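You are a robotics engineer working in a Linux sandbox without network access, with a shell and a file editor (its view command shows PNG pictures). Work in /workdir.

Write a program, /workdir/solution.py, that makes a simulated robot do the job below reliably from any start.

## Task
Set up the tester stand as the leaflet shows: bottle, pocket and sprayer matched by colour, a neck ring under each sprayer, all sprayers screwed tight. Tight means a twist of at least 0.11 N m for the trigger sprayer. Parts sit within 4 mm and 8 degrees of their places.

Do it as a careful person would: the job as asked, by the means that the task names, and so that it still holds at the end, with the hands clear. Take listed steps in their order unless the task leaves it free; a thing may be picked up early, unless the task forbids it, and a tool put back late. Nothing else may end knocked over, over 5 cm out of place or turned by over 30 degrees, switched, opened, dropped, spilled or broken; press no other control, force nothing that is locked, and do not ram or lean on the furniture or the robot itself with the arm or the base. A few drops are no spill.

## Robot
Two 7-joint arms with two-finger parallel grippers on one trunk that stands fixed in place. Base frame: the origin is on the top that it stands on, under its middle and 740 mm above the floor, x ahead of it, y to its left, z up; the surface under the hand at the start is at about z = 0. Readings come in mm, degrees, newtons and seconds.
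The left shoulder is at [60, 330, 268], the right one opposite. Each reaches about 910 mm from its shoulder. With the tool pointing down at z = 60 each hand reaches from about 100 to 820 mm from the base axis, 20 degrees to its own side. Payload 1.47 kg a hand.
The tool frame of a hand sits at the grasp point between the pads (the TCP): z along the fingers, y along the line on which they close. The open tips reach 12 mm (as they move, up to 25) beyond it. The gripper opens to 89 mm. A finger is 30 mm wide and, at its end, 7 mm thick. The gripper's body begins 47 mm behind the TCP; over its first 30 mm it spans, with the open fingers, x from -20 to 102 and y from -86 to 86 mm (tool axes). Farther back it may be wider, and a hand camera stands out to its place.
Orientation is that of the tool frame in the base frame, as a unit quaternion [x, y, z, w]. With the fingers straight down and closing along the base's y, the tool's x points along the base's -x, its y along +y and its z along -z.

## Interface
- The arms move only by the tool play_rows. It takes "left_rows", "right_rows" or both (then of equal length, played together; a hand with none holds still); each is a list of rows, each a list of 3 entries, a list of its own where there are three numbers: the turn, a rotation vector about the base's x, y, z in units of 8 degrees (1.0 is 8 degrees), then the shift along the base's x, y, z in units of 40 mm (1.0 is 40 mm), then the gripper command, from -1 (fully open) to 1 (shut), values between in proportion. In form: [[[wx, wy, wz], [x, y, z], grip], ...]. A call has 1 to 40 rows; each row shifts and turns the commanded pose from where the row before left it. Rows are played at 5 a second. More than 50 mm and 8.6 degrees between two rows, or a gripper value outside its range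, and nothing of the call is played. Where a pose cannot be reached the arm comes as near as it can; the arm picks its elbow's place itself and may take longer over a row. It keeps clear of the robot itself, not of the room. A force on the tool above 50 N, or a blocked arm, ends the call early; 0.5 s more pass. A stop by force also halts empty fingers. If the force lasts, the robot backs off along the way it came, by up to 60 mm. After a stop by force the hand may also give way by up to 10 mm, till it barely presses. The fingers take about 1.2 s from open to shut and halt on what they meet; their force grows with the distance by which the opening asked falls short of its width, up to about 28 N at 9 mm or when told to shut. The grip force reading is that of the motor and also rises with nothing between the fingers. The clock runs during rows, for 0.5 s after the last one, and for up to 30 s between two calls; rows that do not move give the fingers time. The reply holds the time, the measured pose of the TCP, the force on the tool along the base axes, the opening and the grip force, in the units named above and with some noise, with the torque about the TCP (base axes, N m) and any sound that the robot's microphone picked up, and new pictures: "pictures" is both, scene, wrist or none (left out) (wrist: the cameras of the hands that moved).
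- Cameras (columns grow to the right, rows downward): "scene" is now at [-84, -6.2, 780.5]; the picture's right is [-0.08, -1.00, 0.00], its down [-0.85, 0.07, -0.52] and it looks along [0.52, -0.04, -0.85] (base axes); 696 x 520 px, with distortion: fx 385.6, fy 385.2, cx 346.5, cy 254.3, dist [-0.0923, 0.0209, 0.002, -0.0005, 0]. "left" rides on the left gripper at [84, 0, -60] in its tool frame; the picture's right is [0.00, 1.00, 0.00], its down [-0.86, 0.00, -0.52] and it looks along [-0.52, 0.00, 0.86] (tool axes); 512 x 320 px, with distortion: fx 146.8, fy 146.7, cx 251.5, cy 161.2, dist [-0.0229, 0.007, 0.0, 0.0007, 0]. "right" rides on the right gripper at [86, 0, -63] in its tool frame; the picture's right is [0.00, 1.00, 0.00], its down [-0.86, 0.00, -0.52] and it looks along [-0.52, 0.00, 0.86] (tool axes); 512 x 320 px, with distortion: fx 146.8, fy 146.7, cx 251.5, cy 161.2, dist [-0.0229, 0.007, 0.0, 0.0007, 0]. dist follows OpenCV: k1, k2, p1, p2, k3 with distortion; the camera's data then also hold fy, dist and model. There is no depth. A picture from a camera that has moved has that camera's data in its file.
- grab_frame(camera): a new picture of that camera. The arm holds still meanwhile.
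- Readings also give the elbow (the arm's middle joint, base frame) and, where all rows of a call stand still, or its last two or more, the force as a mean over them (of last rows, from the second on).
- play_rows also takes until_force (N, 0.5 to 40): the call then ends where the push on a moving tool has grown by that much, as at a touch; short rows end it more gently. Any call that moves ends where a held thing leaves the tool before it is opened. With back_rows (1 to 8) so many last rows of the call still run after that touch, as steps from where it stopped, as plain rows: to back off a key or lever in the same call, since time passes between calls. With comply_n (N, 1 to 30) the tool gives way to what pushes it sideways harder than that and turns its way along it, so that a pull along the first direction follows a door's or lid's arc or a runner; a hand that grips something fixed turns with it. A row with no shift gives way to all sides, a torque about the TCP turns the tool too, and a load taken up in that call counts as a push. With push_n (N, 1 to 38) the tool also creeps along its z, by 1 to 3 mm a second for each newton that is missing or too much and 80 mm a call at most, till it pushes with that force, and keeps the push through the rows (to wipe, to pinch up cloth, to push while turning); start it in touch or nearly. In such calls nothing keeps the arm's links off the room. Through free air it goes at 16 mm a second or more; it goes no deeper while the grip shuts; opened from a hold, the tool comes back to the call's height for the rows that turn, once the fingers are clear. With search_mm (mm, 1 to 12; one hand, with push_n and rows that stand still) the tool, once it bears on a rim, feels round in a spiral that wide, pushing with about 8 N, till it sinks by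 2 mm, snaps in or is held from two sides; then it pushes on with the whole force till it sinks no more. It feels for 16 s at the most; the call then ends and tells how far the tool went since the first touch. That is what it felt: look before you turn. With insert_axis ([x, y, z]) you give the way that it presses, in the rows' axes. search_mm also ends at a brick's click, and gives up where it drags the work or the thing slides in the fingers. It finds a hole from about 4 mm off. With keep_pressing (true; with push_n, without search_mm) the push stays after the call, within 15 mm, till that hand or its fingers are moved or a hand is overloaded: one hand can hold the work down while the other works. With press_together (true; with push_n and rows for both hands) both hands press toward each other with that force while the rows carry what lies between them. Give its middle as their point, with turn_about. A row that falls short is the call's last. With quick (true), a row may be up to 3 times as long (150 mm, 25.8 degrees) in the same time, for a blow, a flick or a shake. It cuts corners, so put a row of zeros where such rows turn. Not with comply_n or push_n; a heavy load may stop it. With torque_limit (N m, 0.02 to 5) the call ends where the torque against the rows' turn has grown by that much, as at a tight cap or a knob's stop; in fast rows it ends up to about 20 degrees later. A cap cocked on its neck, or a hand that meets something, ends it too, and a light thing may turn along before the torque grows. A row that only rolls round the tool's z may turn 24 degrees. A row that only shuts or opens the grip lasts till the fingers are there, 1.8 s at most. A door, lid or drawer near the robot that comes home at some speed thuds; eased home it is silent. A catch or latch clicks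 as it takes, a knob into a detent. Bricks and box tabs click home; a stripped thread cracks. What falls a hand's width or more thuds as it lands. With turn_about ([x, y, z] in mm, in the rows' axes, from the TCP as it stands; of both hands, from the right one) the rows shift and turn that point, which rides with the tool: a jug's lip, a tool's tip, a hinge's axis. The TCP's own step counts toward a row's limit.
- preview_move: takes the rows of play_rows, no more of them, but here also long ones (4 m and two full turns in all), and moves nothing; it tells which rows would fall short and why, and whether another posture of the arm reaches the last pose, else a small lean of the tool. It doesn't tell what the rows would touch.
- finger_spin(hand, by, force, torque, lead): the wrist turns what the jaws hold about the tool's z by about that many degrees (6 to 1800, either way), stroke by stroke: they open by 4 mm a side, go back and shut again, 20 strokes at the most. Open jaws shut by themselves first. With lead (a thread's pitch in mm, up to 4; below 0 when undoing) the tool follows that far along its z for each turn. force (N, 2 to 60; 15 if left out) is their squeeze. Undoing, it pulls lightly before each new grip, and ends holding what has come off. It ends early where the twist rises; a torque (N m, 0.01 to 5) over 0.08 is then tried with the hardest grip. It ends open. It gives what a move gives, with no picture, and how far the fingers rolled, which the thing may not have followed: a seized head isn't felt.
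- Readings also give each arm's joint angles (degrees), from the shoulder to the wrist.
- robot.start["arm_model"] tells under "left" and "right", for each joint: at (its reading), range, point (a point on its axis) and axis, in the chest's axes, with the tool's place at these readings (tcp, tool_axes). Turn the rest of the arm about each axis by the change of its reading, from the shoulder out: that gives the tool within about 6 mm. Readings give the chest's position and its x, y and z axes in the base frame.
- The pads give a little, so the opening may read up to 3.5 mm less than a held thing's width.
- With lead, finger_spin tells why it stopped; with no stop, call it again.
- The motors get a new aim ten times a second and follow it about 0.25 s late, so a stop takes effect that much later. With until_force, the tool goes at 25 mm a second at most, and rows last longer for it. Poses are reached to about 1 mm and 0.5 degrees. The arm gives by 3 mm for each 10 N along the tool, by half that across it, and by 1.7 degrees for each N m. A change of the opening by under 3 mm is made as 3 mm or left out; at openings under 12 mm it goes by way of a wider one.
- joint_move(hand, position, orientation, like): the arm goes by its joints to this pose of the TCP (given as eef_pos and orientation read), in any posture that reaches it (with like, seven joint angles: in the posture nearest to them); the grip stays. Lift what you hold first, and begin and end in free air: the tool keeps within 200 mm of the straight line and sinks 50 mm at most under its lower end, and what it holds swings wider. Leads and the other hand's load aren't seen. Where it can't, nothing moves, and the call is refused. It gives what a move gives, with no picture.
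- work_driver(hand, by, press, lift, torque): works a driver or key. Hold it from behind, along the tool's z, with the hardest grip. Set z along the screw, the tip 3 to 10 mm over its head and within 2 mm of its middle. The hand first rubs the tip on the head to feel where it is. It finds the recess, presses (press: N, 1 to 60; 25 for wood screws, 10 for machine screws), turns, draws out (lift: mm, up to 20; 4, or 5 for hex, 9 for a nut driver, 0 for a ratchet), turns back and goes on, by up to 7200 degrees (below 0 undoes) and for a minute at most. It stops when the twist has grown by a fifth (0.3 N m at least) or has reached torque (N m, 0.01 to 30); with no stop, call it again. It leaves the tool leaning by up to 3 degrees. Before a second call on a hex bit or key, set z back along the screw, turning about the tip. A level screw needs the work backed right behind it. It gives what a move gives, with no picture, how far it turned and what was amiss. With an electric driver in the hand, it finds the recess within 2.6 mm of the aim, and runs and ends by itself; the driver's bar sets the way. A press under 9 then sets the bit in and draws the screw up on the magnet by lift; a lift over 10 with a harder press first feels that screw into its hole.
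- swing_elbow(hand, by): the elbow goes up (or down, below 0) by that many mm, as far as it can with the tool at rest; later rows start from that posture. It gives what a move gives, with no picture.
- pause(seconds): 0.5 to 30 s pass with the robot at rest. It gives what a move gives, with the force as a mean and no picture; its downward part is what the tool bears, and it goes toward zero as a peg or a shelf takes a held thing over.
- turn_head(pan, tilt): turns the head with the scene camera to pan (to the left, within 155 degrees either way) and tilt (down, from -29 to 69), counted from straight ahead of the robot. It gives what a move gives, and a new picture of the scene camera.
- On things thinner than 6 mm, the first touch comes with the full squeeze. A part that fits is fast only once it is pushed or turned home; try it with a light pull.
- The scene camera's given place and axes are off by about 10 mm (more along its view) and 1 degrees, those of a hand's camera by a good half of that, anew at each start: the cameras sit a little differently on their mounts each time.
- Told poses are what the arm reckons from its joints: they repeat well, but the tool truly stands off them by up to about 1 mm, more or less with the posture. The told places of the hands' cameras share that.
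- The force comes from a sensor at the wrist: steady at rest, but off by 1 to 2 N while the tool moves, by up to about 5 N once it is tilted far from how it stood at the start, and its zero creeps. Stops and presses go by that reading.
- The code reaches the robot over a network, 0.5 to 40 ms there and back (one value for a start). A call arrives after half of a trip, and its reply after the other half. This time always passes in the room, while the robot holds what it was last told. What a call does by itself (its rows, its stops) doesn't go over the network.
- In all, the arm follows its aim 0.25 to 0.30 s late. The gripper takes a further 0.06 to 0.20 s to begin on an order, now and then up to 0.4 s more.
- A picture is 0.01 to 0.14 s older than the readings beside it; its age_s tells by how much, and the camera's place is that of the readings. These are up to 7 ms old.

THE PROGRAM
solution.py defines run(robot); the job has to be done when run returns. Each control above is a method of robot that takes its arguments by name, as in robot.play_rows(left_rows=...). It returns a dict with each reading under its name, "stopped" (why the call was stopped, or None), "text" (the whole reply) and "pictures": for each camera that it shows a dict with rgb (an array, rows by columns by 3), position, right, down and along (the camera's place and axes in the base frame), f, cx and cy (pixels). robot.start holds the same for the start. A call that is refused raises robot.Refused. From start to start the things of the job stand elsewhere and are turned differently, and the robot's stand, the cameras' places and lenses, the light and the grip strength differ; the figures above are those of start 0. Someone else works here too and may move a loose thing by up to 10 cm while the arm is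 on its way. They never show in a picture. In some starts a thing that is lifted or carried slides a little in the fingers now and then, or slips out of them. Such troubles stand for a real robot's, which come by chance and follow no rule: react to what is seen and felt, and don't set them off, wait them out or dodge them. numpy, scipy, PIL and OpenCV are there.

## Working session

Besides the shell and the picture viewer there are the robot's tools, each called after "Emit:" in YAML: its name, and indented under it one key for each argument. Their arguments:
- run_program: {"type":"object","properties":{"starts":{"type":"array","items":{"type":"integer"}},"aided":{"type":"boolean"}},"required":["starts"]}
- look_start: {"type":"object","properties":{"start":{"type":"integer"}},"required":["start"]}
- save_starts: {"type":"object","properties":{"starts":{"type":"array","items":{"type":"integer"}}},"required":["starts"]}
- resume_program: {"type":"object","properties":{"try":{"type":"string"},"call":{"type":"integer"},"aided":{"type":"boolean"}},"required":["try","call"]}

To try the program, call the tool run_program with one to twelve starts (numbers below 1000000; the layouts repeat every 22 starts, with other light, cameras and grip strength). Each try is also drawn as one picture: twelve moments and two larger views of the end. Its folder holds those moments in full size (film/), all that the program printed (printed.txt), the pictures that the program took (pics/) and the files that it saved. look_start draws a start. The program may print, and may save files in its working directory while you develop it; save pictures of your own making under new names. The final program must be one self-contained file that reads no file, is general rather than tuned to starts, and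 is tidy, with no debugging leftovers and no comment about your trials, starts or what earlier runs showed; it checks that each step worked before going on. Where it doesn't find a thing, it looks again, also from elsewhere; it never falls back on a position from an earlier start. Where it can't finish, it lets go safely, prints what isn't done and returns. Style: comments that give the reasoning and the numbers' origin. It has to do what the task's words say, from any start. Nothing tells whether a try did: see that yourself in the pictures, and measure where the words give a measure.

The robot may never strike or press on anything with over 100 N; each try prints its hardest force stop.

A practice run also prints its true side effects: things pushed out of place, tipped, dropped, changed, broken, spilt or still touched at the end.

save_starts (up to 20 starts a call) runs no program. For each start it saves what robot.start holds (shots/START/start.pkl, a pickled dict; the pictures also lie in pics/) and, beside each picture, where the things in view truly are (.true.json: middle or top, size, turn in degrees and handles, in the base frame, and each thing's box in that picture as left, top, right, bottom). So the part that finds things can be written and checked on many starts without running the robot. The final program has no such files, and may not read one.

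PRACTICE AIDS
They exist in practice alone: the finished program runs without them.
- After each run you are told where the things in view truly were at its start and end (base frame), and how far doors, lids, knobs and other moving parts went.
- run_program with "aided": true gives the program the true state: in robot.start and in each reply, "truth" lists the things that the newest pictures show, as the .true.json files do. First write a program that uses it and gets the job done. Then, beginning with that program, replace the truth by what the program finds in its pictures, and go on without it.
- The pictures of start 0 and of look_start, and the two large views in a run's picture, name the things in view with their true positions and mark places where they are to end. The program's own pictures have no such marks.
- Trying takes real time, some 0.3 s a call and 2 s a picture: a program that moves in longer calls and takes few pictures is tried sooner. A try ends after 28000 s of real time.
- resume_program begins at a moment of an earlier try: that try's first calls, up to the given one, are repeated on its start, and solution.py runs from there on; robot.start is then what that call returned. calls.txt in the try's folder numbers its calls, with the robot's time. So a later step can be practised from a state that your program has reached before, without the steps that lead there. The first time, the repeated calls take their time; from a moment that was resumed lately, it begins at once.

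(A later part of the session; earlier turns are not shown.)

```bash
cd /workdir/dev; wc -l s*.py; python build.py resume 034_start11 40 'DEBUG.left = 1'; ls /workdir; ls /workdir/runs 2>/dev/null | tail -5
```

```text
    45 s0_debug.py
   247 s1_geom.py
    64 s2_shapes.py
   232 s3_view.py
   150 s4_arm.py
   257 s5_motion.py
   106 s6_search.py
   322 s7_bench.py
   413 s8_hands.py
   329 s9_job.py
    18 show.py
  2183 total
resume at call ['269']
2166 lines
dev
pics
runs
shots
solution.py
start0
v
033_start16
034_start11
034_start18
034_start19
034_start21
```

Emit:
resume_program:
  try: "034_start11"
  call: 269
  aided: true

```text
start 11: the program ran to its end; ended at 525 s after 41 calls; force stops 0; side effects: none; picture: runs/035_start11/film.png
truly, at the start (base frame, mm): spray bottle middle [209.0, 53.0, 80.0], turned -132.0 degrees; neck ring middle [184.0, -300.0, 9.0], turned 159.0 degrees; spray bottle middle [252.0, 314.0, 80.0], turned -92.0 degrees; neck ring middle [208.0, -397.0, 9.0], turned -81.0 degrees; spray bottle middle [314.0, 91.0, 80.0], turned -62.0 degrees; neck ring middle [228.0, -473.0, 9.0], turned 104.0 degrees; spray bottle middle [160.0, 219.0, 80.0], turned -118.0 degrees; neck ring middle [86.0, -455.0, 9.0], turned 6.0 degrees; square post middle [104.0, -116.0, 8.0], turned -92.0 degrees; tester sign middle [80.0, 159.0, 45.0], turned 74.0 degrees; trigger sprayer middle [322.0, -430.0, 96.0], turned -90.0 degrees; trigger sprayer middle [415.0, -279.0, 15.0], turned -53.0 degrees; trigger sprayer middle [409.0, -554.0, 18.0], turned -153.0 degrees; trigger sprayer middle [435.0, -364.0, 18.0], turned -124.0 degrees
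truly, at the end (base frame, mm): spray bottle middle [358.0, -42.0, 118.0], turned -87.0 degrees; neck ring middle [241.0, -158.0, 143.0], turned -4.0 degrees; spray bottle middle [358.0, -158.0, 118.0], turned -92.0 degrees; neck ring middle [357.0, -42.0, 173.0], turned 58.0 degrees; spray bottle middle [243.0, -42.0, 88.0], turned -91.0 degrees; neck ring middle [357.0, -158.0, 173.0], turned -127.0 degrees; spray bottle middle [241.0, -158.0, 88.0], turned -89.0 degrees; neck ring middle [242.0, -43.0, 143.0], turned 152.0 degrees; square post middle [104.0, -116.0, 8.0], turned -92.0 degrees; tester sign middle [80.0, 159.0, 45.0], turned 74.0 degrees; trigger sprayer middle [322.0, -430.0, 96.0], turned -90.0 degrees; trigger sprayer middle [415.0, -279.0, 15.0], turned -53.0 degrees; trigger sprayer middle [409.0, -554.0, 18.0], turned -153.0 degrees; trigger sprayer middle [435.0, -364.0, 18.0], turned -124.0 degrees
```

```bash
cd /workdir; cut -c1-200 runs/035_start11/printed.txt | tail -50
```

```text
(no output)
```

View /workdir/runs/035_start11/film.png

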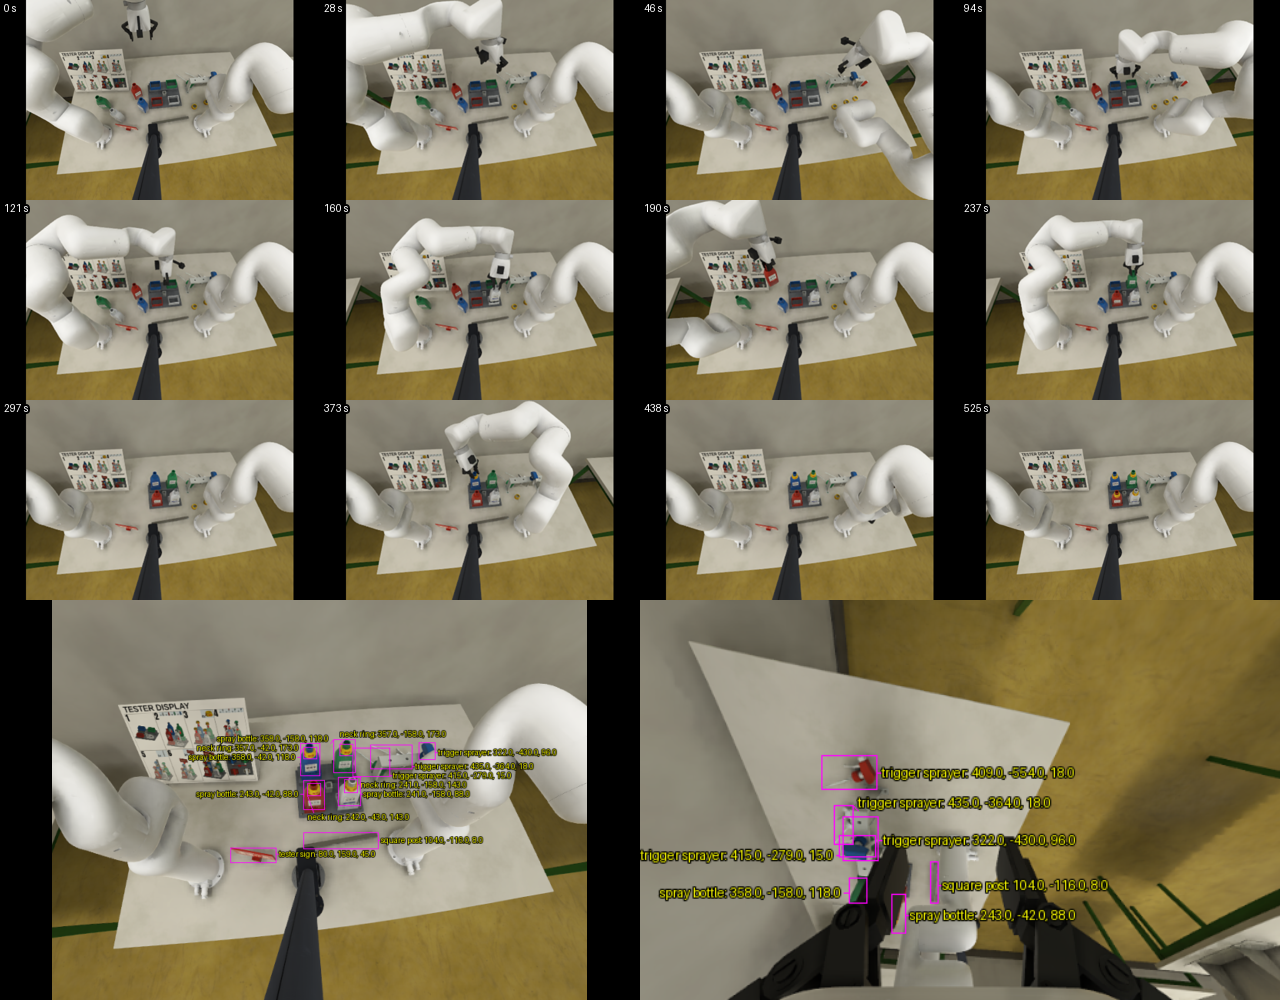

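```bash
cd /workdir/dev; ls ../runs/035_start11 | head; cat lg.sh; ./lg.sh 035_start11 30 | cut -c1-200
```

```text
calls.txt
film
film.png
log.txt
pics
printed.txt
snap040_right_pick.pkl
snap041_right_place.pkl
snap042_right_check.pkl
solution.py
#!/bin/bash
# lg.sh RUN [tail] [grep -v pattern]
grep '^\[' /workdir/runs/$1/log.txt | grep -v -E "${3:-\] find}" | sed -e 's/  */ /g; s/\[ /[/g; s/ \]/]/g' | cut -c1-${W:-170} | tail -${2:-40}
[40 323s] pick ring right [254.4 -343. 30.] tilt 15 61.50 1.00 [-41. -8. 0. 171. -128. -18. -121.]
[41 334s] see ring [-1.08 1.81 -0.] 0.71 off [-2. 0.4 -0.]
[41 339s] gripped ring 37.60 [-0.5 -0.1 -0.2] [-0.32 -0.63 0.1]
[42 354s] held ring [-1.09 -0.07 -0.81] [0.01 -0.16 -0.] 0.79 1 off [0.5 1. -0.7] off [-0.1 0.5 0.4]
[42 354s] line up white bottle [-0.74 -0.44 0.05] 0.75 miss 1.21 off [-0.4 -0.3 -0.2]
[42 363s] lowered [0.45 0.61 0.14] [-0.8 -0.7 0.4]
[43 366s] placed ring [-1.29 0.21 0.01] [0.01 -0.01 -0.03] 0.75 off [-1.1 0.4 0.1] t 517.10
```

```bash
cd /workdir/dev; cat build.py s0_debug.py s1_geom.py s2_shapes.py
```

```text
# usage: build.py [final | resume RUN N] -> ../solution.py   (N: log number, i.e. snap N-1)
import sys,re,os,glob,pickle,base64,numpy as np
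os.chdir(os.path.dirname(os.path.abspath(__file__)))
a=sys.argv[1:]; final=a[:1]==['final']; out=[]
for m in sorted(f for f in os.listdir('.') if re.match(r's\d\w?_.*\.py',f)):
    L=[l for l in open(m).read().split('\n') if not (l.endswith('#DEV') and (final or re.match(r'from s\d',l)))]
    t='\n'.join(L).strip('\n')
    if t: out.append(t)
text='\n\n\n'.join(out)+'\n'
if a[:1]==['resume']:
    run,n=a[1],int(a[2]); d=pickle.load(open(glob.glob(f'../runs/{run}/snap{n-1:03d}*')[0],'rb')); s=d['state']; s['n']=n
    if 'start' not in s:
        st=pickle.load(open(f"../shots/{int(run.split('start')[1])%22}/start.pkl",'rb')); s['start']={k:st[k] for k in('arm_model','chest position')}
        s['asked']={h:d['last'][h+'_grip_width']-12*(h in s['grips']) for h in('left','right')}; s['rest']=np.eye(4); s['grasp']=(np.eye(4),d['last']['right_grip_width'],0,True)
    def plain(x): return x.tolist() if isinstance(x,(np.ndarray,np.generic)) else {k:plain(v) for k,v in x.items()} if isinstance(x,dict) else [plain(v) for v in x] if isinstance(x,(list,tuple)) else x
    text+=f"\nDEBUG.saved = {base64.b64encode(pickle.dumps(plain(s)))!r}\n"
    text+=''.join(x+'\n' for x in a[3:])
    calls=[l.split() for l in open(f'../runs/{run}/calls.txt')]
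    print('resume at call',[c[0] for c in calls if c[-1]=='grab_frame' and abs(float(c[1])-d['last']['time'])<0.11])
open('../solution.py','w').write(text); print(text.count('\n'),'lines')
import pickle as _pickle, time as _time, sys  #DEV
class DEBUG:  #DEV
    truth = []; n = 0; tag = ''; save = True; t0 = _time.time()  #DEV
    @classmethod  #DEV
    def snap(c, cam, pic, last, robot):  #DEV
        if c.save: _pickle.dump(dict(pic=pic, state=c.state(robot), truth=c.truth, last={k: v for k, v in last.items() if k not in ('pictures', 'text')}), open(f'snap{c.n:03d}_{cam}_{c.tag}.pkl', 'wb'))  #DEV
        c.n += 1  #DEV
    @classmethod  #DEV
    def state(c, robot):  #DEV
        b = c.bench; b.known()  #DEV
        return dict(poses=[t.pose for t in b.things], cams={k: v.error for k, v in robot.cameras.items()}, grips={h: (b.things.index(t), g) for h, (t, g) in b.grips.items()}, fixed=[b.things.index(t) for t in b.fixed], asked=dict(robot.asked), grasp=c.hands.grasp and tuple(c.hands.grasp), screwed={b.things.index(t): a for t, a in c.job.screwed.items()}, start={k: robot.controls.start[k] for k in ('arm_model', 'chest position')})  #DEV
    @classmethod  #DEV
    def log(c, *a):  #DEV
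        import numpy  #DEV
        print(f'[{c.n:3d} {_time.time() - c.t0:4.0f}s]', *(numpy.array2string(x, precision=2 if abs(x).max() < 3 else 1, suppress_small=True) if isinstance(x, numpy.ndarray) else f'{x:.2f}' if isinstance(x, float) else x for x in a), file=open('log.txt', 'a'))  #DEV
        c.left -= a[0] == 'placed'  #DEV
        if c.left == 0: c.left = -1; raise DEBUG.Enough()  #DEV
    left = -1  #DEV
    class Enough(Exception): pass  #DEV
    @classmethod  #DEV
    def off(c, robot, thing):  #DEV
        import numpy  #DEV
        t = [numpy.array(t['centre']) for t in c.truth if thing.kind in t['name']]  #DEV
        return '' if not t else 'off ' + numpy.array2string(min((thing.middle() - p for p in t), key=numpy.linalg.norm), precision=1, suppress_small=True)  #DEV
    saved = None  #DEV
    @classmethod  #DEV
    def wrap(c, controls):  #DEV
        if c.saved is None: return controls  #DEV
        import base64  #DEV
        c.saved = _pickle.loads(base64.b64decode(c.saved))  #DEV
        class Proxy:  #DEV
            start = {**controls.start, **c.saved['start']}  #DEV
            def __getattr__(self, name): return getattr(controls, name)  #DEV
        return Proxy()  #DEV
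    @classmethod  #DEV
    def restore(c, job):  #DEV
        s, b = c.saved, job.bench  #DEV
        if s is None: return  #DEV
        import numpy  #DEV
        A = lambda p: None if p is None else numpy.array(p)  #DEV
        c.n = s['n']; b.survey = lambda: None  #DEV
        for t, p in zip(b.things, s['poses']): t.pose = A(p)  #DEV
        for k, e in s['cams'].items(): job.robot.cameras[k].error = A(e)  #DEV
        b.grips = {h: (b.things[i], A(g)) for h, (i, g) in s['grips'].items()}; b.fixed = {b.things[i] for i in s['fixed']}  #DEV
        job.robot.asked = s['asked']; job.screwed = {b.things[i]: a for i, a in s.get('screwed', {}).items()}; job.hands.grasp = s['grasp'] and Grasp(A(s['grasp'][0]), *s['grasp'][1:])  #DEV
from s0_debug import *  #DEV
import collections
import contextlib
import functools
import itertools
import math

import cv2
import numpy as np
from scipy.spatial import cKDTree
from scipy.spatial.distance import cdist
from scipy.spatial.transform import Rotation

X, Y, Z = np.eye(3)
HANDS = ('left', 'right')
COLOURS = ('white', 'red', 'green', 'blue')     # the leaflet's order: front row first


class Trouble(Exception):
    """A step did not work; the message says what was seen or felt."""


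class HemmedIn(Trouble):
    """No hand can get at a thing."""


class Balked(Trouble):
    """The robot would not go all the way, as it keeps clear of itself; nothing was touched."""


# ---------------------------------------------------------------- geometry (mm, degrees)

def unit(v):
    v = np.asarray(v, float)
    return v / np.maximum(np.linalg.norm(v, axis=-1, keepdims=True), 1e-12)


def shift(x=0.0, y=0.0, z=0.0):
    pose = np.eye(4)
    pose[:3, 3] = x, y, z
    return pose


def turn(axis, angle=1.0):
    pose = np.eye(4)
    pose[:3, :3] = Rotation.from_rotvec(np.multiply(axis, angle), degrees=True).as_matrix()
    return pose


def inverse(pose):
    return np.linalg.inv(pose)


def moved(pose, points):
    return np.asarray(points, float) @ pose[:3, :3].T + pose[:3, 3]


def rotvec(pose):
    return Rotation.from_matrix(pose[..., :3, :3]).as_rotvec(degrees=True)


def twist(step):
    """The small motion (three shifts, three turns) as a pose."""
    return shift(*step[:3]) @ turn(step[3:])


def at(point, pose):
    """The orientation of pose, put at point."""
    pose = pose.copy()
    pose[:3, 3] = point
    return pose


def wrap(angle, period=360.0):
    return (angle + period / 2) % period - period / 2


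def ramp(value, zero, one):
    return np.clip((value - zero) / (one - zero), 0, 1)


def heading(pose):
    return math.degrees(math.atan2(pose[1, 0], pose[0, 0]))


def lean(pose):
    return math.degrees(math.acos(np.clip(pose[2, 2], -1, 1)))


def apart(a, b):
    return float(np.linalg.norm(a[:3, 3] - b[:3, 3]))


def angle_between(a, b):
    return float(np.linalg.norm(rotvec(inverse(a) @ b)))


DOWN = turn(Y, 180)     # the tool pointing down, its camera on the robot's side


# ---------------------------------------------------------------- surfaces

# How the materials look, as (red, green, blue) over the table's own colour in that picture.
LOOKS = {'table': (1.0, 1.0, 1.0), 'white': (1.0, 1.0, 1.08), 'red': (0.72, 0.18, 0.16),
         'green': (0.14, 0.55, 0.36), 'blue': (0.15, 0.38, 0.75), 'yellow': (0.98, 0.8, 0.16),
         'slate': (0.42, 0.44, 0.5), 'steel': (0.88, 0.9, 0.94), 'post': (0.65, 0.66, 0.66),
         'paper': (1.0, 1.0, 0.97), 'dark': (0.15, 0.15, 0.15), 'print': (0.9, 0.9, 0.9), 'robot': (0.5, 0.5, 0.5)}
MATERIAL = {name: index for index, name in enumerate(LOOKS)}


def oblong(a, b, z, x=0.0, y=0.0):
    return np.array([[x + i * a / 2, y + j * b / 2, z] for i, j in ((1, -1), (1, 1), (-1, 1), (-1, -1))])


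def rounded(a, b, radius, z, count=6):
    corners = []
    for quarter, (i, j) in enumerate(((1, 1), (-1, 1), (-1, -1), (1, -1))):
        t = (quarter + (np.arange(count) + 0.5) / count) * math.pi / 2
        corners.append(np.c_[i * (a / 2 - radius) + radius * np.cos(t),
                             j * (b / 2 - radius) + radius * np.sin(t), np.full(count, z)])
    return np.vstack(corners)


def circle(diameter, z, count=6):
    return rounded(diameter, diameter, diameter / 2, z, count)


def solid(*rings):
    """The rings of a loft with both ends closed."""
    rings = np.array(rings, float)
    ends = np.broadcast_to(rings.mean(1, keepdims=True), rings.shape)
    return np.concatenate([ends[:1], rings, ends[-1:]])


def hollow(*rings):
    """The rings of a loft that closes on itself, as a pipe's wall does."""
    return np.array(rings + rings[:2], float)


def block(a, b, z0, z1, x=0.0, y=0.0):
    return solid(oblong(a, b, z0, x, y), oblong(a, b, z1, x, y))


def rod(diameter, z0, z1, count=6):
    return solid(circle(diameter, z0, count), circle(diameter, z1, count))


def ball(radius):
    return solid(*(circle(2 * radius * math.cos(t), radius * math.sin(t), 3) for t in np.linspace(-1.3, 1.3, 6)))


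def slab(outline, widths):
    """An anticlockwise outline in x and z, made as thick along y as widths says at each corner."""
    (x, z), half = np.transpose(outline), np.broadcast_to(widths, len(outline)) / 2
    return solid(np.c_[x, half, z], np.c_[x, -half, z])


class Shape:
    """Lofted surfaces: parts are (material, rings), or (one material a band, rings)."""

    def __init__(self, *parts):
        quads, edges, materials, first, faces = [], [], [], 0, 0
        for material, rings in parts:
            bands, around = len(rings) - 1, rings.shape[1]
            here = first + np.arange(rings.size // 3).reshape(-1, around)
            ahead = np.roll(here, -1, 1)
            face = faces + np.arange(bands * around).reshape(bands, around)
            quads.append(np.stack([here[:-1], ahead[:-1], ahead[1:], here[1:]], -1).reshape(-1, 4))
            edges.append(np.stack([here[1:-1], ahead[1:-1], face[:-1], face[1:]], -1).reshape(-1, 4))
            edges.append(np.stack([here[:-1], here[1:], np.roll(face, 1, 1), face], -1).reshape(-1, 4))
            names = [material] * bands if isinstance(material, str) else material
            materials.append(np.repeat([MATERIAL[name] for name in names], around))
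            first, faces = first + here.size, faces + face.size
        self.corners = np.vstack([rings.reshape(-1, 3) for _, rings in parts])
        self.edges, self.material = np.vstack(edges), np.concatenate(materials)
        self.quads = self.corners[np.vstack(quads)]
        self.centres = self.quads.mean(1)
        self.normals = unit(np.cross(self.quads[:, 2] - self.quads[:, 0], self.quads[:, 3] - self.quads[:, 1]))
        a, b = self.edges[:, 2], self.edges[:, 3]
        self.creased = ((self.normals[a] * self.normals[b]).sum(1) < 0.8) | (self.material[a] != self.material[b])
        self.middle = (self.corners.min(0) + self.corners.max(0)) / 2
        self.radius = np.linalg.norm(self.corners - self.middle, axis=1).max()
        self.clouds = {}

    def cloud(self, pitch):
        """Points on the surface about pitch apart, with their normals and materials."""
        if pitch not in self.clouds:
            points, face = [], []
            for index, (a, b, c, d) in enumerate(self.quads):
                s, t = (np.linspace(0, 1, 2 + int(max(np.linalg.norm(one), np.linalg.norm(two)) / pitch))
                        for one, two in ((b - a, c - d), (d - a, c - b)))
                s, t = (grid.reshape(-1, 1) for grid in np.meshgrid(s, t))
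                points.append((a + (b - a) * s) * (1 - t) + (d + (c - d) * s) * t)
                face += [index] * len(s)
            points, face = np.vstack(points), np.array(face)
            keep = np.unique(np.round(points / pitch), axis=0, return_index=True)[1]
            self.clouds[pitch] = points[keep], self.normals[face[keep]], self.material[face[keep]]
        return self.clouds[pitch]

    def hit(self, eye, rays):
        """How far each unit ray from eye goes to the surface, and the material that it meets."""
        depth, material = np.full(len(rays), np.inf), np.zeros(len(rays), int)
        to_middle = self.middle - eye
        beyond = to_middle @ to_middle - self.radius ** 2
        near = np.flatnonzero(rays @ to_middle > (math.sqrt(beyond) if beyond > 0 else -np.inf))
        height = ((self.centres - eye) * self.normals).sum(1)
        front = np.flatnonzero(height < 0)
        if len(near) and len(front):
            quads = self.quads[front] - eye
            sides = np.cross(np.roll(quads, -1, 1), quads)
            inside = np.all([rays[near] @ sides[:, k].T >= 0 for k in range(4)], 0)
            ray, face = np.nonzero(inside)
            ray, face = near[ray], front[face]
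            way = height[face] / np.minimum((rays[ray] * self.normals[face]).sum(1), -1e-9)
            order = np.argsort(-way)        # the nearest hit of a ray is written last
            depth[ray[order]], material[ray[order]] = way[order], self.material[face[order]]
        return depth, material


class Thing:
    def __init__(self, kind, shape, pose=None, colour=None):
        self.kind, self.shape, self.pose, self.colour = kind, shape, pose, colour
        self.name = f'{colour} {kind}' if colour in COLOURS and kind != 'sign' else kind

    def put(self, pose):
        """The same thing at another pose."""
        return Thing(self.kind, self.shape, pose, self.colour)

    def points(self, pitch=None):
        """Points all over its surface; large smooth things, which are given a wide berth, get fewer."""
        pitch = pitch or (12.0 if self.kind in ('arm', 'mast', 'leaflet') else 4.0)
        return moved(self.pose, self.shape.cloud(pitch)[0])

    def middle(self):
        return moved(self.pose, self.shape.middle)


def cast(eye, rays, things):
    """Depth and material along unit rays from eye; what meets nothing counts as table."""
    depth, material = np.full(len(rays), np.inf), np.zeros(len(rays), int)
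    for thing in things:
        turned = thing.pose[:3, :3]
        way, met = thing.shape.hit((eye - thing.pose[:3, 3]) @ turned, rays @ turned)
        nearer = way < depth
        depth[nearer], material[nearer] = way[nearer], met[nearer]
    return depth, material

from s1_geom import *  #DEV

# ---------------------------------------------------------------- the things
# Sizes are measured from close pictures. Each thing's frame is the one it has on the finished
# stand, whose x runs from the front row to the back row.

SEATS = {'white': (-58, -58, 8), 'red': (-58, 58, 8), 'green': (58, -58, 38), 'blue': (58, 58, 38)}
POCKET_DEPTH, SOCKET_FLOOR, SOCKET_DEPTH = 33.7, 8.0, 36.6
SHOULDER, MOUTH = 126.0, 159.5      # heights on a bottle
TUBE, HEAD_TOP = 108.0, 54.0        # below and above the rim of a sprayer's collar
POST_LENGTH, SIGN_DEPTH = 250.0, 20.0
RACK_TOP, RACK_HOLES = 122.5, (-90, -30, 30, 90)


def pocket(a, b, depth, seat):
    """Walls 3.6 mm thick round an opening of a by b, bevelled inward at the top."""
    return hollow(oblong(a, b, 0), oblong(a + 7.2, b + 7.2, 0), oblong(a + 7.6, b + 7.6, depth),
                  oblong(a, b, depth - 3)) + seat


def stand_shape():
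    return Shape(('slate', block(195, 230, 0, 8)), ('slate', block(70, 208, 8, 38, 58.7)),
                 ('steel', pocket(17.4, 17.4, SOCKET_DEPTH, (0, 0, SOCKET_FLOOR))),
                 *((colour, pocket(45.6, 65.9, POCKET_DEPTH, seat)) for colour, seat in SEATS.items()))


def rack_shape():
    parts = [('steel', block(40, 250, 110.5, RACK_TOP))]
    for y in (-118, 118):
        parts += [('steel', block(40, 13, 4, 110.5, 0, y)), ('steel', block(70, 22, 0, 4, 0, y))]
    parts += [('dark', rod(9.7, RACK_TOP - 1, RACK_TOP + 0.1, 3) + (0, y, 0)) for y in RACK_HOLES]
    return Shape(*parts)


def leaflet_shape():
    """A board that leans back by 29 degrees, with the dark view from above at its lower right."""
    return Shape(('dark', moved(turn(Y, 29), block(4, 91, 26, 106, 0, -151))),
                 ('paper', moved(turn(Y, 29), block(3, 420, 0, 303))))


def bottle_shape(colour):
    body = solid(rounded(39, 60.5, 10, 0), rounded(42, 63.4, 11, 3), rounded(42, 63.4, 11, 95), circle(42, SHOULDER))
    neck = solid(circle(24, SHOULDER), circle(24, MOUTH), circle(18, MOUTH))
    return Shape((colour, body), ([colour] * 3 + ['dark'], neck), ('print', block(43, 39, 52, 91)))


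def ring_shape():
    return Shape(('yellow', hollow(circle(33, 0), circle(40.7, 0), circle(34.5, 18), circle(26.3, 18))))


def sprayer_shape(colour):
    head = [(-33.5, 36.6), (-14.6, 29.5), (19.2, 27.7), (29.7, 31.7), (27.6, 43.5), (14.1, HEAD_TOP), (-34, HEAD_TOP)]
    trigger = [(-28.7, 31), (-32, 8.8), (-40.1, -8.6), (-38, -9.8), (-27.9, 8.4), (-21, 31)]
    return Shape((colour, slab(head, 25.2)), (colour, rod(31.5, 0.5, 16.5)), ('white', rod(18, 16.5, 28, 3)),
                 ('white', rod(4.2, -TUBE, 0.5, 2)), ('white', slab(trigger, 10.5)),
                 ('white', block(12.4, 15.5, 38.2, 52.8, -40.2)))


def post_shape():
    return Shape(('post', block(16, 16, -POST_LENGTH / 2, POST_LENGTH / 2)))


def sign_shape():
    return Shape(('red', block(4.6, 130, 25, 89)), ('red', block(24.7, 24.7, 0, 25)))
```

```bash
cd /workdir/dev; cat s3_view.py s4_arm.py
```

```text
from s1_geom import *  #DEV

# ---------------------------------------------------------------- pictures

def features(colours):
    """Chromaticity, which shading leaves alone, and a little brightness for the grey things."""
    total = colours.sum(-1, keepdims=True)
    return np.concatenate([(colours - total / 3) / (total + 0.25), 0.06 * total], -1)


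EXPECTED = features(np.array(list(LOOKS.values())))
FAR = 1e4


def hues(colours):
    """The clear colour that each of colours has, as a material; grey, white and black count as table."""
    vivid = [MATERIAL[name] for name in ('red', 'green', 'blue', 'yellow')]
    along = features(colours)[:, :3] @ unit(EXPECTED[vivid, :3]).T
    return np.where(along.max(1) > 0.09, np.take(vivid, along.argmax(1)), MATERIAL['table'])


class Camera:
    """Holds what a camera's told pose is off by, as a pose in the camera's own frame."""

    def __init__(self):
        self.error = np.eye(4)


class View:
    """One picture, with the parts of the robot that were about when it was taken."""

    def __init__(self, picture, camera, robot_parts):
        axes = np.array([picture['right'], picture['down'], picture['along']], float).T
        self.told = shift(*picture['position'])
        self.told[:3, :3] = Rotation.from_matrix(axes).as_matrix()
        self.camera, self.robot_parts = camera, robot_parts
        self.lens = np.array([[picture['f'], 0, picture['cx']], [0, picture['fy'], picture['cy']], [0, 0, 1.0]])
        self.distortion = np.array(picture['dist'], float)
        self.size = np.array(picture['rgb'].shape[1::-1])
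        self.mask = self.masked_at = None
        rgb = picture['rgb'].astype(np.float32)
        self.image = rgb / self.table_colour(rgb)
        # Most of a picture is smooth, so the smaller steps between pixels three apart are grain.
        smooth = cv2.blur(self.image, (1, 3))
        self.grain = np.percentile(np.linalg.norm(smooth[:, 3:] - smooth[:, :-3], axis=2), 25)

    @property
    def pose(self):
        return self.told @ self.camera.error

    @property
    def eye(self):
        return self.pose[:3, 3]

    def project(self, points):
        pose = self.pose
        local = (np.asarray(points, float) - pose[:3, 3]) @ pose[:3, :3]
        # Points behind the lens are pushed far out of the picture.
        x, y = (np.where(local[..., 2] > 1, np.clip(local[..., k] / np.maximum(local[..., 2], 1), -3, 3), 3)
                for k in (0, 1))
        k1, k2, p1, p2, k3 = self.distortion
        r = x * x + y * y
        gain = 1 + r * (k1 + r * (k2 + r * k3))
        bent = np.stack([x * gain + 2 * p1 * x * y + p2 * (r + 2 * x * x),
                         y * gain + p1 * (r + 2 * y * y) + 2 * p2 * x * y], -1)
        return bent * self.lens.diagonal()[:2] + self.lens[:2, 2]

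    def rays(self, pixels):
        flat = cv2.undistortPoints(np.asarray(pixels, float).reshape(-1, 1, 2), self.lens, self.distortion)
        return unit(np.c_[flat[:, 0], np.ones(len(flat))] @ self.pose[:3, :3].T)

    def depths(self, things):
        """How far off these things are at each pixel, with a rim of 2 px; worked out at every third pixel."""
        columns, rows = (np.arange(1, size + 1, 3) for size in self.size)
        rays = self.rays(np.stack(np.meshgrid(columns, rows), -1))
        depth = np.minimum(cast(self.eye, rays, things)[0], FAR).reshape(len(rows), -1)
        depth = cv2.erode(np.kron(depth, np.ones((3, 3))), np.ones((5, 5), np.uint8))
        return depth[:self.size[1], :self.size[0]]

    def robot_depths(self):
        """Worked out anew when the camera has been corrected by much."""
        if self.masked_at is None or np.abs(self.camera.error - self.masked_at).max() > 0.7:
            self.masked_at, self.mask = self.camera.error, self.depths(self.robot_parts)
        return self.mask

    def unblocked(self, points, border=4):
        """Which points lie in the picture, and not behind the robot or right beside it."""
        pixels = self.project(points)
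        u, v = np.clip(np.round(pixels), 0, self.size - 1).astype(int).T
        return (np.all((pixels >= border) & (pixels <= self.size - 1 - border), 1)
                & (self.robot_depths()[v, u] > np.linalg.norm(points - self.eye, axis=1) + 20))

    def table_colour(self, rgb):
        """The table fills most of the work area and is brighter than most of what lies on it."""
        grid = np.stack(np.meshgrid(np.arange(0, 620, 10.0), np.arange(-600, 700, 10.0), [0.0]), -1).reshape(-1, 3)
        u, v = self.project(grid[self.unblocked(grid)]).astype(int).T
        colours = rgb[v, u] if len(u) > 200 else rgb.reshape(-1, 3)
        low, high = np.percentile(colours.sum(1), (45, 85))
        return np.median(colours[(colours.sum(1) >= low) & (colours.sum(1) <= high)], 0)

    def outline(self, thing, others):
        """Visible points on the thing's edges where two materials meet, about 2 px apart.

        Gives the points, their pixels, the edges' normals there and the colour step expected along those.
        """
        shape, eye = thing.shape, self.eye
        front = ((moved(inverse(thing.pose), eye) - shape.centres) * shape.normals).sum(1) > 0
        a, b = front[shape.edges[:, 2]], front[shape.edges[:, 3]]
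        edges = shape.edges[(a != b) | (a & b & shape.creased)]
        start, end = (moved(thing.pose, shape.corners[edges[:, k]]) for k in (0, 1))
        length = np.minimum(np.linalg.norm(self.project(start) - self.project(end), axis=1), 200)
        total = np.cumsum(length)
        along = np.arange(1.0, total[-1] if len(total) else 0, 2.0)
        edge = np.searchsorted(total, along)
        points = end[edge] + (start[edge] - end[edge]) * ((total[edge] - along) / length[edge])[:, None]
        keep = self.unblocked(points)
        points, edge = points[keep], edge[keep]
        distance = np.linalg.norm(points - eye, axis=1)
        ray, direction = unit(points - eye), unit(end[edge] - start[edge])
        aside = unit(np.cross(ray, direction)) / self.lens[0, 0]
        depth, material = cast(eye, unit(np.vstack([ray, ray - aside, ray + aside])), [thing, *others])
        material = material.reshape(3, -1)
        keep = ((depth[:len(ray)] > distance - 1.5) & (material[1] != material[2])
                & np.all(material[1:] < MATERIAL['print'], 0))
        pixels = self.project(points)
        tangent = unit(self.project(points + 0.1 * direction) - pixels)
        normal = np.c_[-tangent[:, 1], tangent[:, 0]]
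        normal *= np.sign(((self.project(points + aside * distance[:, None]) - pixels) * normal).sum(1))[:, None]
        return points[keep], pixels[keep], normal[keep], (EXPECTED[material[2]] - EXPECTED[material[1]])[keep]

    def colours_agree(self, thing, others):
        """For the visible points of the thing's main material: whether the picture has the right hue there."""
        points, normals, materials = thing.shape.cloud(4.0)
        main = np.bincount(materials).argmax()
        points = moved(thing.pose, points)[(materials == main)
                                           & ((unit(moved(inverse(thing.pose), self.eye) - points) * normals).sum(1) > 0.4)]
        points = points[self.unblocked(points)][::1 + len(points) // 150]
        depth, material = cast(self.eye, unit(points - self.eye), [thing, *others])
        visible = (material == main) & (depth > np.linalg.norm(points - self.eye, axis=1) - 1.5)
        u, v = np.round(self.project(points[visible])).astype(int).T
        return hues(self.image[v, u]) == hues(np.array(list(LOOKS.values()))[[main]])

    def find_edges(self, pixels, normal, expected, reach):
        """Along each normal, the offset of the likeliest edge within reach, and how much it is worth (0..1)."""
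        offsets = np.arange(-reach - 1.5, reach + 1.6, 0.25)
        line = pixels[:, None] + normal[:, None] * offsets[:, None]
        profile = 0
        for step in (-1, 0, 1):
            spots = (line + step * normal[:, None, ::-1] * (1, -1)).astype(np.float32)
            profile += cv2.remap(self.image, spots, None, cv2.INTER_CUBIC, borderMode=cv2.BORDER_REPLICATE) / 3
        profile = np.maximum(profile, 0)
        slope = np.linalg.norm(profile[:, 8:-4] - profile[:, 4:-8], axis=2)
        change = features(profile[:, 12:]) - features(profile[:, :-12])
        # Shade and sheen wash colours out, so an edge of other colours than expected still counts for a part.
        agreement = np.clip((unit(change) * unit(expected)[:, None]).sum(2), 0.65, 1) ** 2
        # Pale things are lighter or darker than the table as the light falls, so any step will do.
        agreement[np.linalg.norm(expected, axis=1) < 0.04] = 0.7
        offsets = offsets[6:-6]
        peak = np.zeros(slope.shape, bool)
        peak[:, 1:-1] = (slope[:, 1:-1] >= slope[:, :-2]) & (slope[:, 1:-1] > slope[:, 2:])
        score = peak * np.sqrt(slope) * agreement * np.exp(-(offsets / reach) ** 2)
        row, best = np.arange(len(score)), np.clip(score.argmax(1), 1, len(offsets) - 2)
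        before, top, after = (slope[row, best + k] for k in (-1, 0, 1))
        fine = np.clip(0.5 * (before - after) / np.minimum(before - 2 * top + after, -1e-6), -1, 1)
        step = np.linalg.norm(profile[row, best + 12] - profile[row, best], axis=1)
        worth = ramp(step, 0.02 + 1.5 * self.grain, 0.09 + 3 * self.grain) * ramp(agreement[row, best], 0, 0.6)
        return offsets[best] + 0.25 * fine, worth * (score[row, best] > 0)


# How far a fit may move a thing: (mm along, degrees about) the axes of the frame that it is given in.
STANDING = (30, 30, 1e-3, 1e-3, 1e-3, 20)
LYING = (30, 30, 1.5, 3, 3, 20)
FIXED = (1e-3,) * 6
CAMERA_PLAY = (10, 10, 10, 1, 1, 1)
# Neighbouring edge points share their errors, so each counts as if it were this uncertain (px).
EDGE_NOISE = 1.5


def fit(views, things, others, play, reaches=(4, 3, 2, 1.5), frame=None, cameras=()):
    """Moves things, and the cameras named, till the outlines lie on the edges in the pictures.

    The play is counted in frame, or else about each thing's middle. Each round looks for edges within
    one of reaches (px).
    """
    spread = np.concatenate([play] * len(things) + [CAMERA_PLAY] * len(cameras))
    moved_by, stiffness = np.zeros(len(spread)), np.diag(spread ** -2.0)
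    for reach in reaches:
        frames = [shift(*thing.middle()) if frame is None else frame for thing in things]
        rates, offsets, worths = [np.zeros((0, len(spread)))], [[]], [[]]
        for view, (index, thing) in itertools.product(views, enumerate(things)):
            points, pixels, normal, expected = view.outline(thing, [*things[:index], *things[index + 1:], *others])
            if len(points) == 0:
                continue
            offset, worth = view.find_edges(pixels, normal, expected, reach)
            slope = np.stack([((view.project(points + 0.1 * axis) - pixels) * normal).sum(1) / 0.1
                              for axis in (X, Y, Z)], 1)
            rate = np.zeros((len(points), len(spread) // 6, 6))
            rate[:, index] = motion_rates(slope, points, frames[index])
            if view.camera in cameras:
                rate[:, len(things) + cameras.index(view.camera)] = -motion_rates(slope, points, view.pose)
            rates.append(rate.reshape(len(points), -1))
            offsets.append(offset)
            worths.append(worth)
        rates, offsets, worths = np.vstack(rates), np.concatenate(offsets), np.concatenate(worths)
        step = np.zeros(len(spread))
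        for softness in (1.0, 0.6, 0.4, 0.3, 0.3):     # edges that disagree with the rest lose their weight
            weight = worths / (1 + ((offsets - rates @ step) / (softness * reach)) ** 2) / EDGE_NOISE ** 2
            known = (rates.T * weight) @ rates + stiffness
            step = np.linalg.solve(known, (rates.T * weight) @ offsets - stiffness @ moved_by)
        moved_by += step
        step = step.reshape(-1, 6)
        for thing, axes, part in zip(things, frames, step):
            thing.pose = axes @ twist(part) @ inverse(axes) @ thing.pose
        for camera, part in zip(cameras, step[len(things):]):
            camera.error = camera.error @ twist(part)


def motion_rates(slope, points, frame):
    """How fast edges move in the picture as their points shift along and turn about the frame's axes."""
    return np.c_[slope @ frame[:3, :3], np.radians(np.cross(points - frame[:3, 3], slope) @ frame[:3, :3])]


def match(views, thing, others):
    """What share of the thing's visible outline lies on edges of the right colours, and how long it is (points)."""
    good = [[]]
    for view in views:
        _, pixels, normal, expected = view.outline(thing, others)
        if len(pixels):
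            offset, worth = view.find_edges(pixels, normal, expected, 2)
            good.append(worth * np.exp(-(offset / 1.2) ** 2))
    good, hue = np.concatenate(good), np.concatenate([[True], *(view.colours_agree(thing, others) for view in views)])
    return float(good.sum() / (len(good) + 10) * ramp(hue.mean(), 0.2, 0.7)), len(good)
from s1_geom import *  #DEV

# ---------------------------------------------------------------- the robot's build

WIDE = 88.8             # the gripper's full opening
LENS = np.array([85.0, 0.0, -61.0])     # the hand camera's place and line of sight in the tool frame
SIGHT = unit([-0.52, 0.0, 0.86])

# Balls that enclose the right arm (the left is its mirror image): the last joint that moves each, its
# middle with all joints at zero and counted from the arm's foot, and its radius. They are sized on the
# arm's outline in the pictures. The lower arm and the hand can swing against the column.
COLUMN = ([(0, (0, 0, 0), 70)] + [(0, (0, 0, z), 55) for z in (55, 100, 145)] + [(0, (0, 20, 200), 60)]
          + [(0, (0, y, 268), 62) for y in (0, 60)] + [(1, (0, y, 335), 58) for y in (0, 50)])
UPPER_ARM = ([(1, (0, 0, z), 56) for z in (390, 440)] + [(2, (15, y, 495), 58) for y in (-25, 25)]
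             + [(2, (52, y, 560), 62) for y in (-55, 0, 55)] + [(3, (5, y, 625), 58) for y in (-30, 30)])
LOWER_ARM = ([(3, (-25, 0, z), 52) for z in (685, 735, 785)]
             + [(4, (-25, y, z), 52) for y in (-35, 35) for z in (845, 902)]
             + [(5, (-65, 0, 902), 52), (5, (-101, 0, 902), 52), (5, (-101, 0, 950), 50), (6, (-101, 0, 995), 48)])
BALLS = COLUMN + UPPER_ARM + LOWER_ARM
# The head camera's mast: its foot, its bracket, the pole that leans back and the head.
MAST = Thing('mast', Shape(('robot', rod(112, 0, 60)), ('robot', block(180, 60, 45, 105, -35)),
                           ('robot', solid(oblong(44, 40, 100), oblong(44, 40, 700, -120))),
                           ('robot', block(150, 130, 680, 860, -95))), shift())


def tip_depth(opening):
    """How far the fingertips stand beyond the TCP: they swing on links 55 mm long."""
    return math.sqrt(55 ** 2 - (opening / 2 - 8.9) ** 2) - 30


@functools.lru_cache(None)
def hand_shape(opening):
    """The gripper at a whole number of mm of opening, with the hump on its back, its camera and the bracket."""
    tip, pad, knuckle = tip_depth(opening), opening / 2, 42 + (WIDE - opening) / 12
    parts = [solid(rounded(78, 100, 36, -150, 2), rounded(70, 108, 26, -95, 2), rounded(42, 90, 12, -47, 2))]
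    for side in (1, -1):
        parts.append(solid(*(oblong(a, outer - inner, tip - back, 0, side * (pad + (inner + outer) / 2))
                             for a, inner, outer, back in ((34, 30 - pad, knuckle, 84), (34, 6, knuckle, 62),
                                                           (34, 0, 26, 42), (30, 0, 12, 34), (30, 0, 11, 9),
                                                           (28, 0, 7, 0)))))
    parts += [block(25, 38, -120, -81, -42.5), block(36, 36, -82, -44, 86),
              slab([(30, -150), (55, -150), (100, -82), (75, -82)], 20)]
    return Shape(*(('robot', rings) for rings in parts))


@functools.lru_cache(None)
def ball_shape(radius):
    return Shape(('robot', ball(radius)))


class Arm:
    """Kinematics from the robot's own arm model."""

    def __init__(self, hand, start):
        model, chest = start['arm_model'][hand], np.array(start['chest position'])
        self.hand, self.side = hand, 1 if hand == 'left' else -1
        self.reference, self.limits = np.array(model['at']), np.array(model['range'])
        self.points, self.axes = model['point'] + chest, unit(model['axis'])
        self.foot = self.points[0] * (1, 1, 0)
        self.tcp = shift(*(model['tcp'] + chest)) @ turn(Rotation.from_matrix(
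            np.transpose(model['tool_axes'])).as_rotvec(degrees=True))
        zero = inverse(self.links(np.zeros(7)))
        self.carrier = np.array([link for link, _, _ in BALLS])
        self.middles = np.array([moved(zero[link], self.foot + (x, -self.side * y, z)) for link, (x, y, z), _ in BALLS])
        self.radii = np.array([radius for _, _, radius in BALLS], float)
        # Parked, the arm points outward with its hand 400 mm up and its last joint in mid range.
        self.parked = np.array([-80.0, -12.0, 0.0, 97.0, 0.0, 95.0, 0.0])

    def links(self, joints):
        """How each link has moved from the posture in which the model was given."""
        steps = np.tile(np.eye(4), (7, 1, 1))
        steps[:, :3, :3] = Rotation.from_rotvec(self.axes * np.radians(joints - self.reference)[:, None]).as_matrix()
        steps[:, :3, 3] = self.points - np.einsum('nij,nj->ni', steps[:, :3, :3], self.points)
        return np.array(list(itertools.accumulate(steps, np.matmul)))

    def tool(self, joints):
        return self.links(joints)[6] @ self.tcp

    def balls(self, joints):
        links = self.links(joints)[self.carrier]
        return np.einsum('nij,nj->ni', links[:, :3, :3], self.middles) + links[:, :3, 3]

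    def slack(self, joints):
        """Above 0 where all joints keep 5 degrees from their limits and the elbow 15 from straight (23 degrees)."""
        return min(np.min(np.ptp(self.limits, axis=1) / 2 - np.abs(joints - self.limits.mean(1))) - 5, joints[3] - 38)

    def solve(self, joints, pose, least_slack=0.0, free=np.ones(7), rounds=6):
        """Joints near these that reach pose, or None. Like the robot in its rows, it moves the joints least."""
        for _ in range(rounds):
            links = self.links(joints)
            tool = links[6] @ self.tcp
            spin = pose[:3, :3] @ tool[:3, :3].T
            # 200 mm count as much as one radian.
            error = np.r_[(pose[:3, 3] - tool[:3, 3]) / 200, (spin - spin.T)[(2, 0, 1), (1, 2, 0)] / 2]
            if error @ error < 1e-5 and np.trace(spin) > 2:
                return joints if self.slack(joints) > least_slack else None
            axes = np.einsum('nij,nj->ni', links[:, :3, :3], self.axes)
            points = np.einsum('nij,nj->ni', links[:, :3, :3], self.points) + links[:, :3, 3]
            rates = np.c_[np.cross(axes, tool[:3, 3] - points) / 200, axes] * free[:, None]
            change = np.degrees(rates @ np.linalg.solve(rates.T @ rates + 1e-4 * np.eye(6), error))
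            joints = wrap(joints + change * min(1, 25 / max(np.abs(change).max(), 1e-9)))
        return None

    def to_wrist(self, pose):
        """From the shoulder, 268 mm up, to the wrist, 247 mm behind the TCP."""
        return moved(pose, (0, 0, -247)) - self.foot - 268 * Z

    def drawn_in(self, pose):
        """The pose shifted level toward the shoulder, as far as is needed to reach it with ease."""
        x, y, z = self.to_wrist(pose)
        excess = math.hypot(x, y) - math.sqrt(max(700 ** 2 - z ** 2, 0))
        return shift(*unit((-x, -y, 0)) * max(excess, 0)) @ pose

    def guess(self, pose, middle=(10, 0, 100, 0, 70)):
        """Joints to solve from: the first and the last point the arm and the hand, middle gives the five between."""
        x, y, _ = self.to_wrist(pose)
        joints = np.array([math.degrees(math.atan2(y, x)) * self.axes[0, 2], *middle, 0])
        joints[6] = heading(inverse(self.tool(joints)) @ pose) * -self.side
        return joints

    def posture(self, pose, like=None):
        """The joints that reach pose with the elbow straight up, or with elbow and wrist as in like. Or None."""
        if np.linalg.norm(self.to_wrist(pose)) > 730:
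            return None
        return self.solve(self.guess(pose) if like is None else like, pose, free=np.array([1, 1, 0, 1, 1, 1, 1]), rounds=25)

    def odd_postures(self, pose):
        """Other joints that reach a pose near the arm's foot.

        An elbow that leans bridges the gap in the last joint's turn. A wrist that is turned over has its
        offset of 101 mm inward, so the elbow need not fold so far.
        """
        middles = [(15, lean, 150, 0, 70) for lean in (25, -25, 50, -50)] + [(0, 0, 150, roll, -30) for roll in (140, -140)]
        near = np.linalg.norm(self.to_wrist(pose)) < 400
        return [joints for middle in middles if near and (joints := self.posture(pose, self.guess(pose, middle))) is not None]

    def track(self, joints, poses):
        """The postures that follow poses from joints on, or None."""
        postures = [joints]
        for pose in poses:
            postures.append(self.solve(postures[-1], pose, min(self.slack(joints) - 1, 0)))
            if postures[-1] is None:
                return None
        return postures

    def parts(self, joints, tool, opening, swell=0):
        """The arm, thicker by swell all round, and its hand as things."""
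        return [Thing('hand', hand_shape(round(opening)), tool),
                *(Thing('arm', ball_shape(radius + swell), shift(*middle))
                  for middle, radius in zip(self.balls(joints), self.radii))]
```

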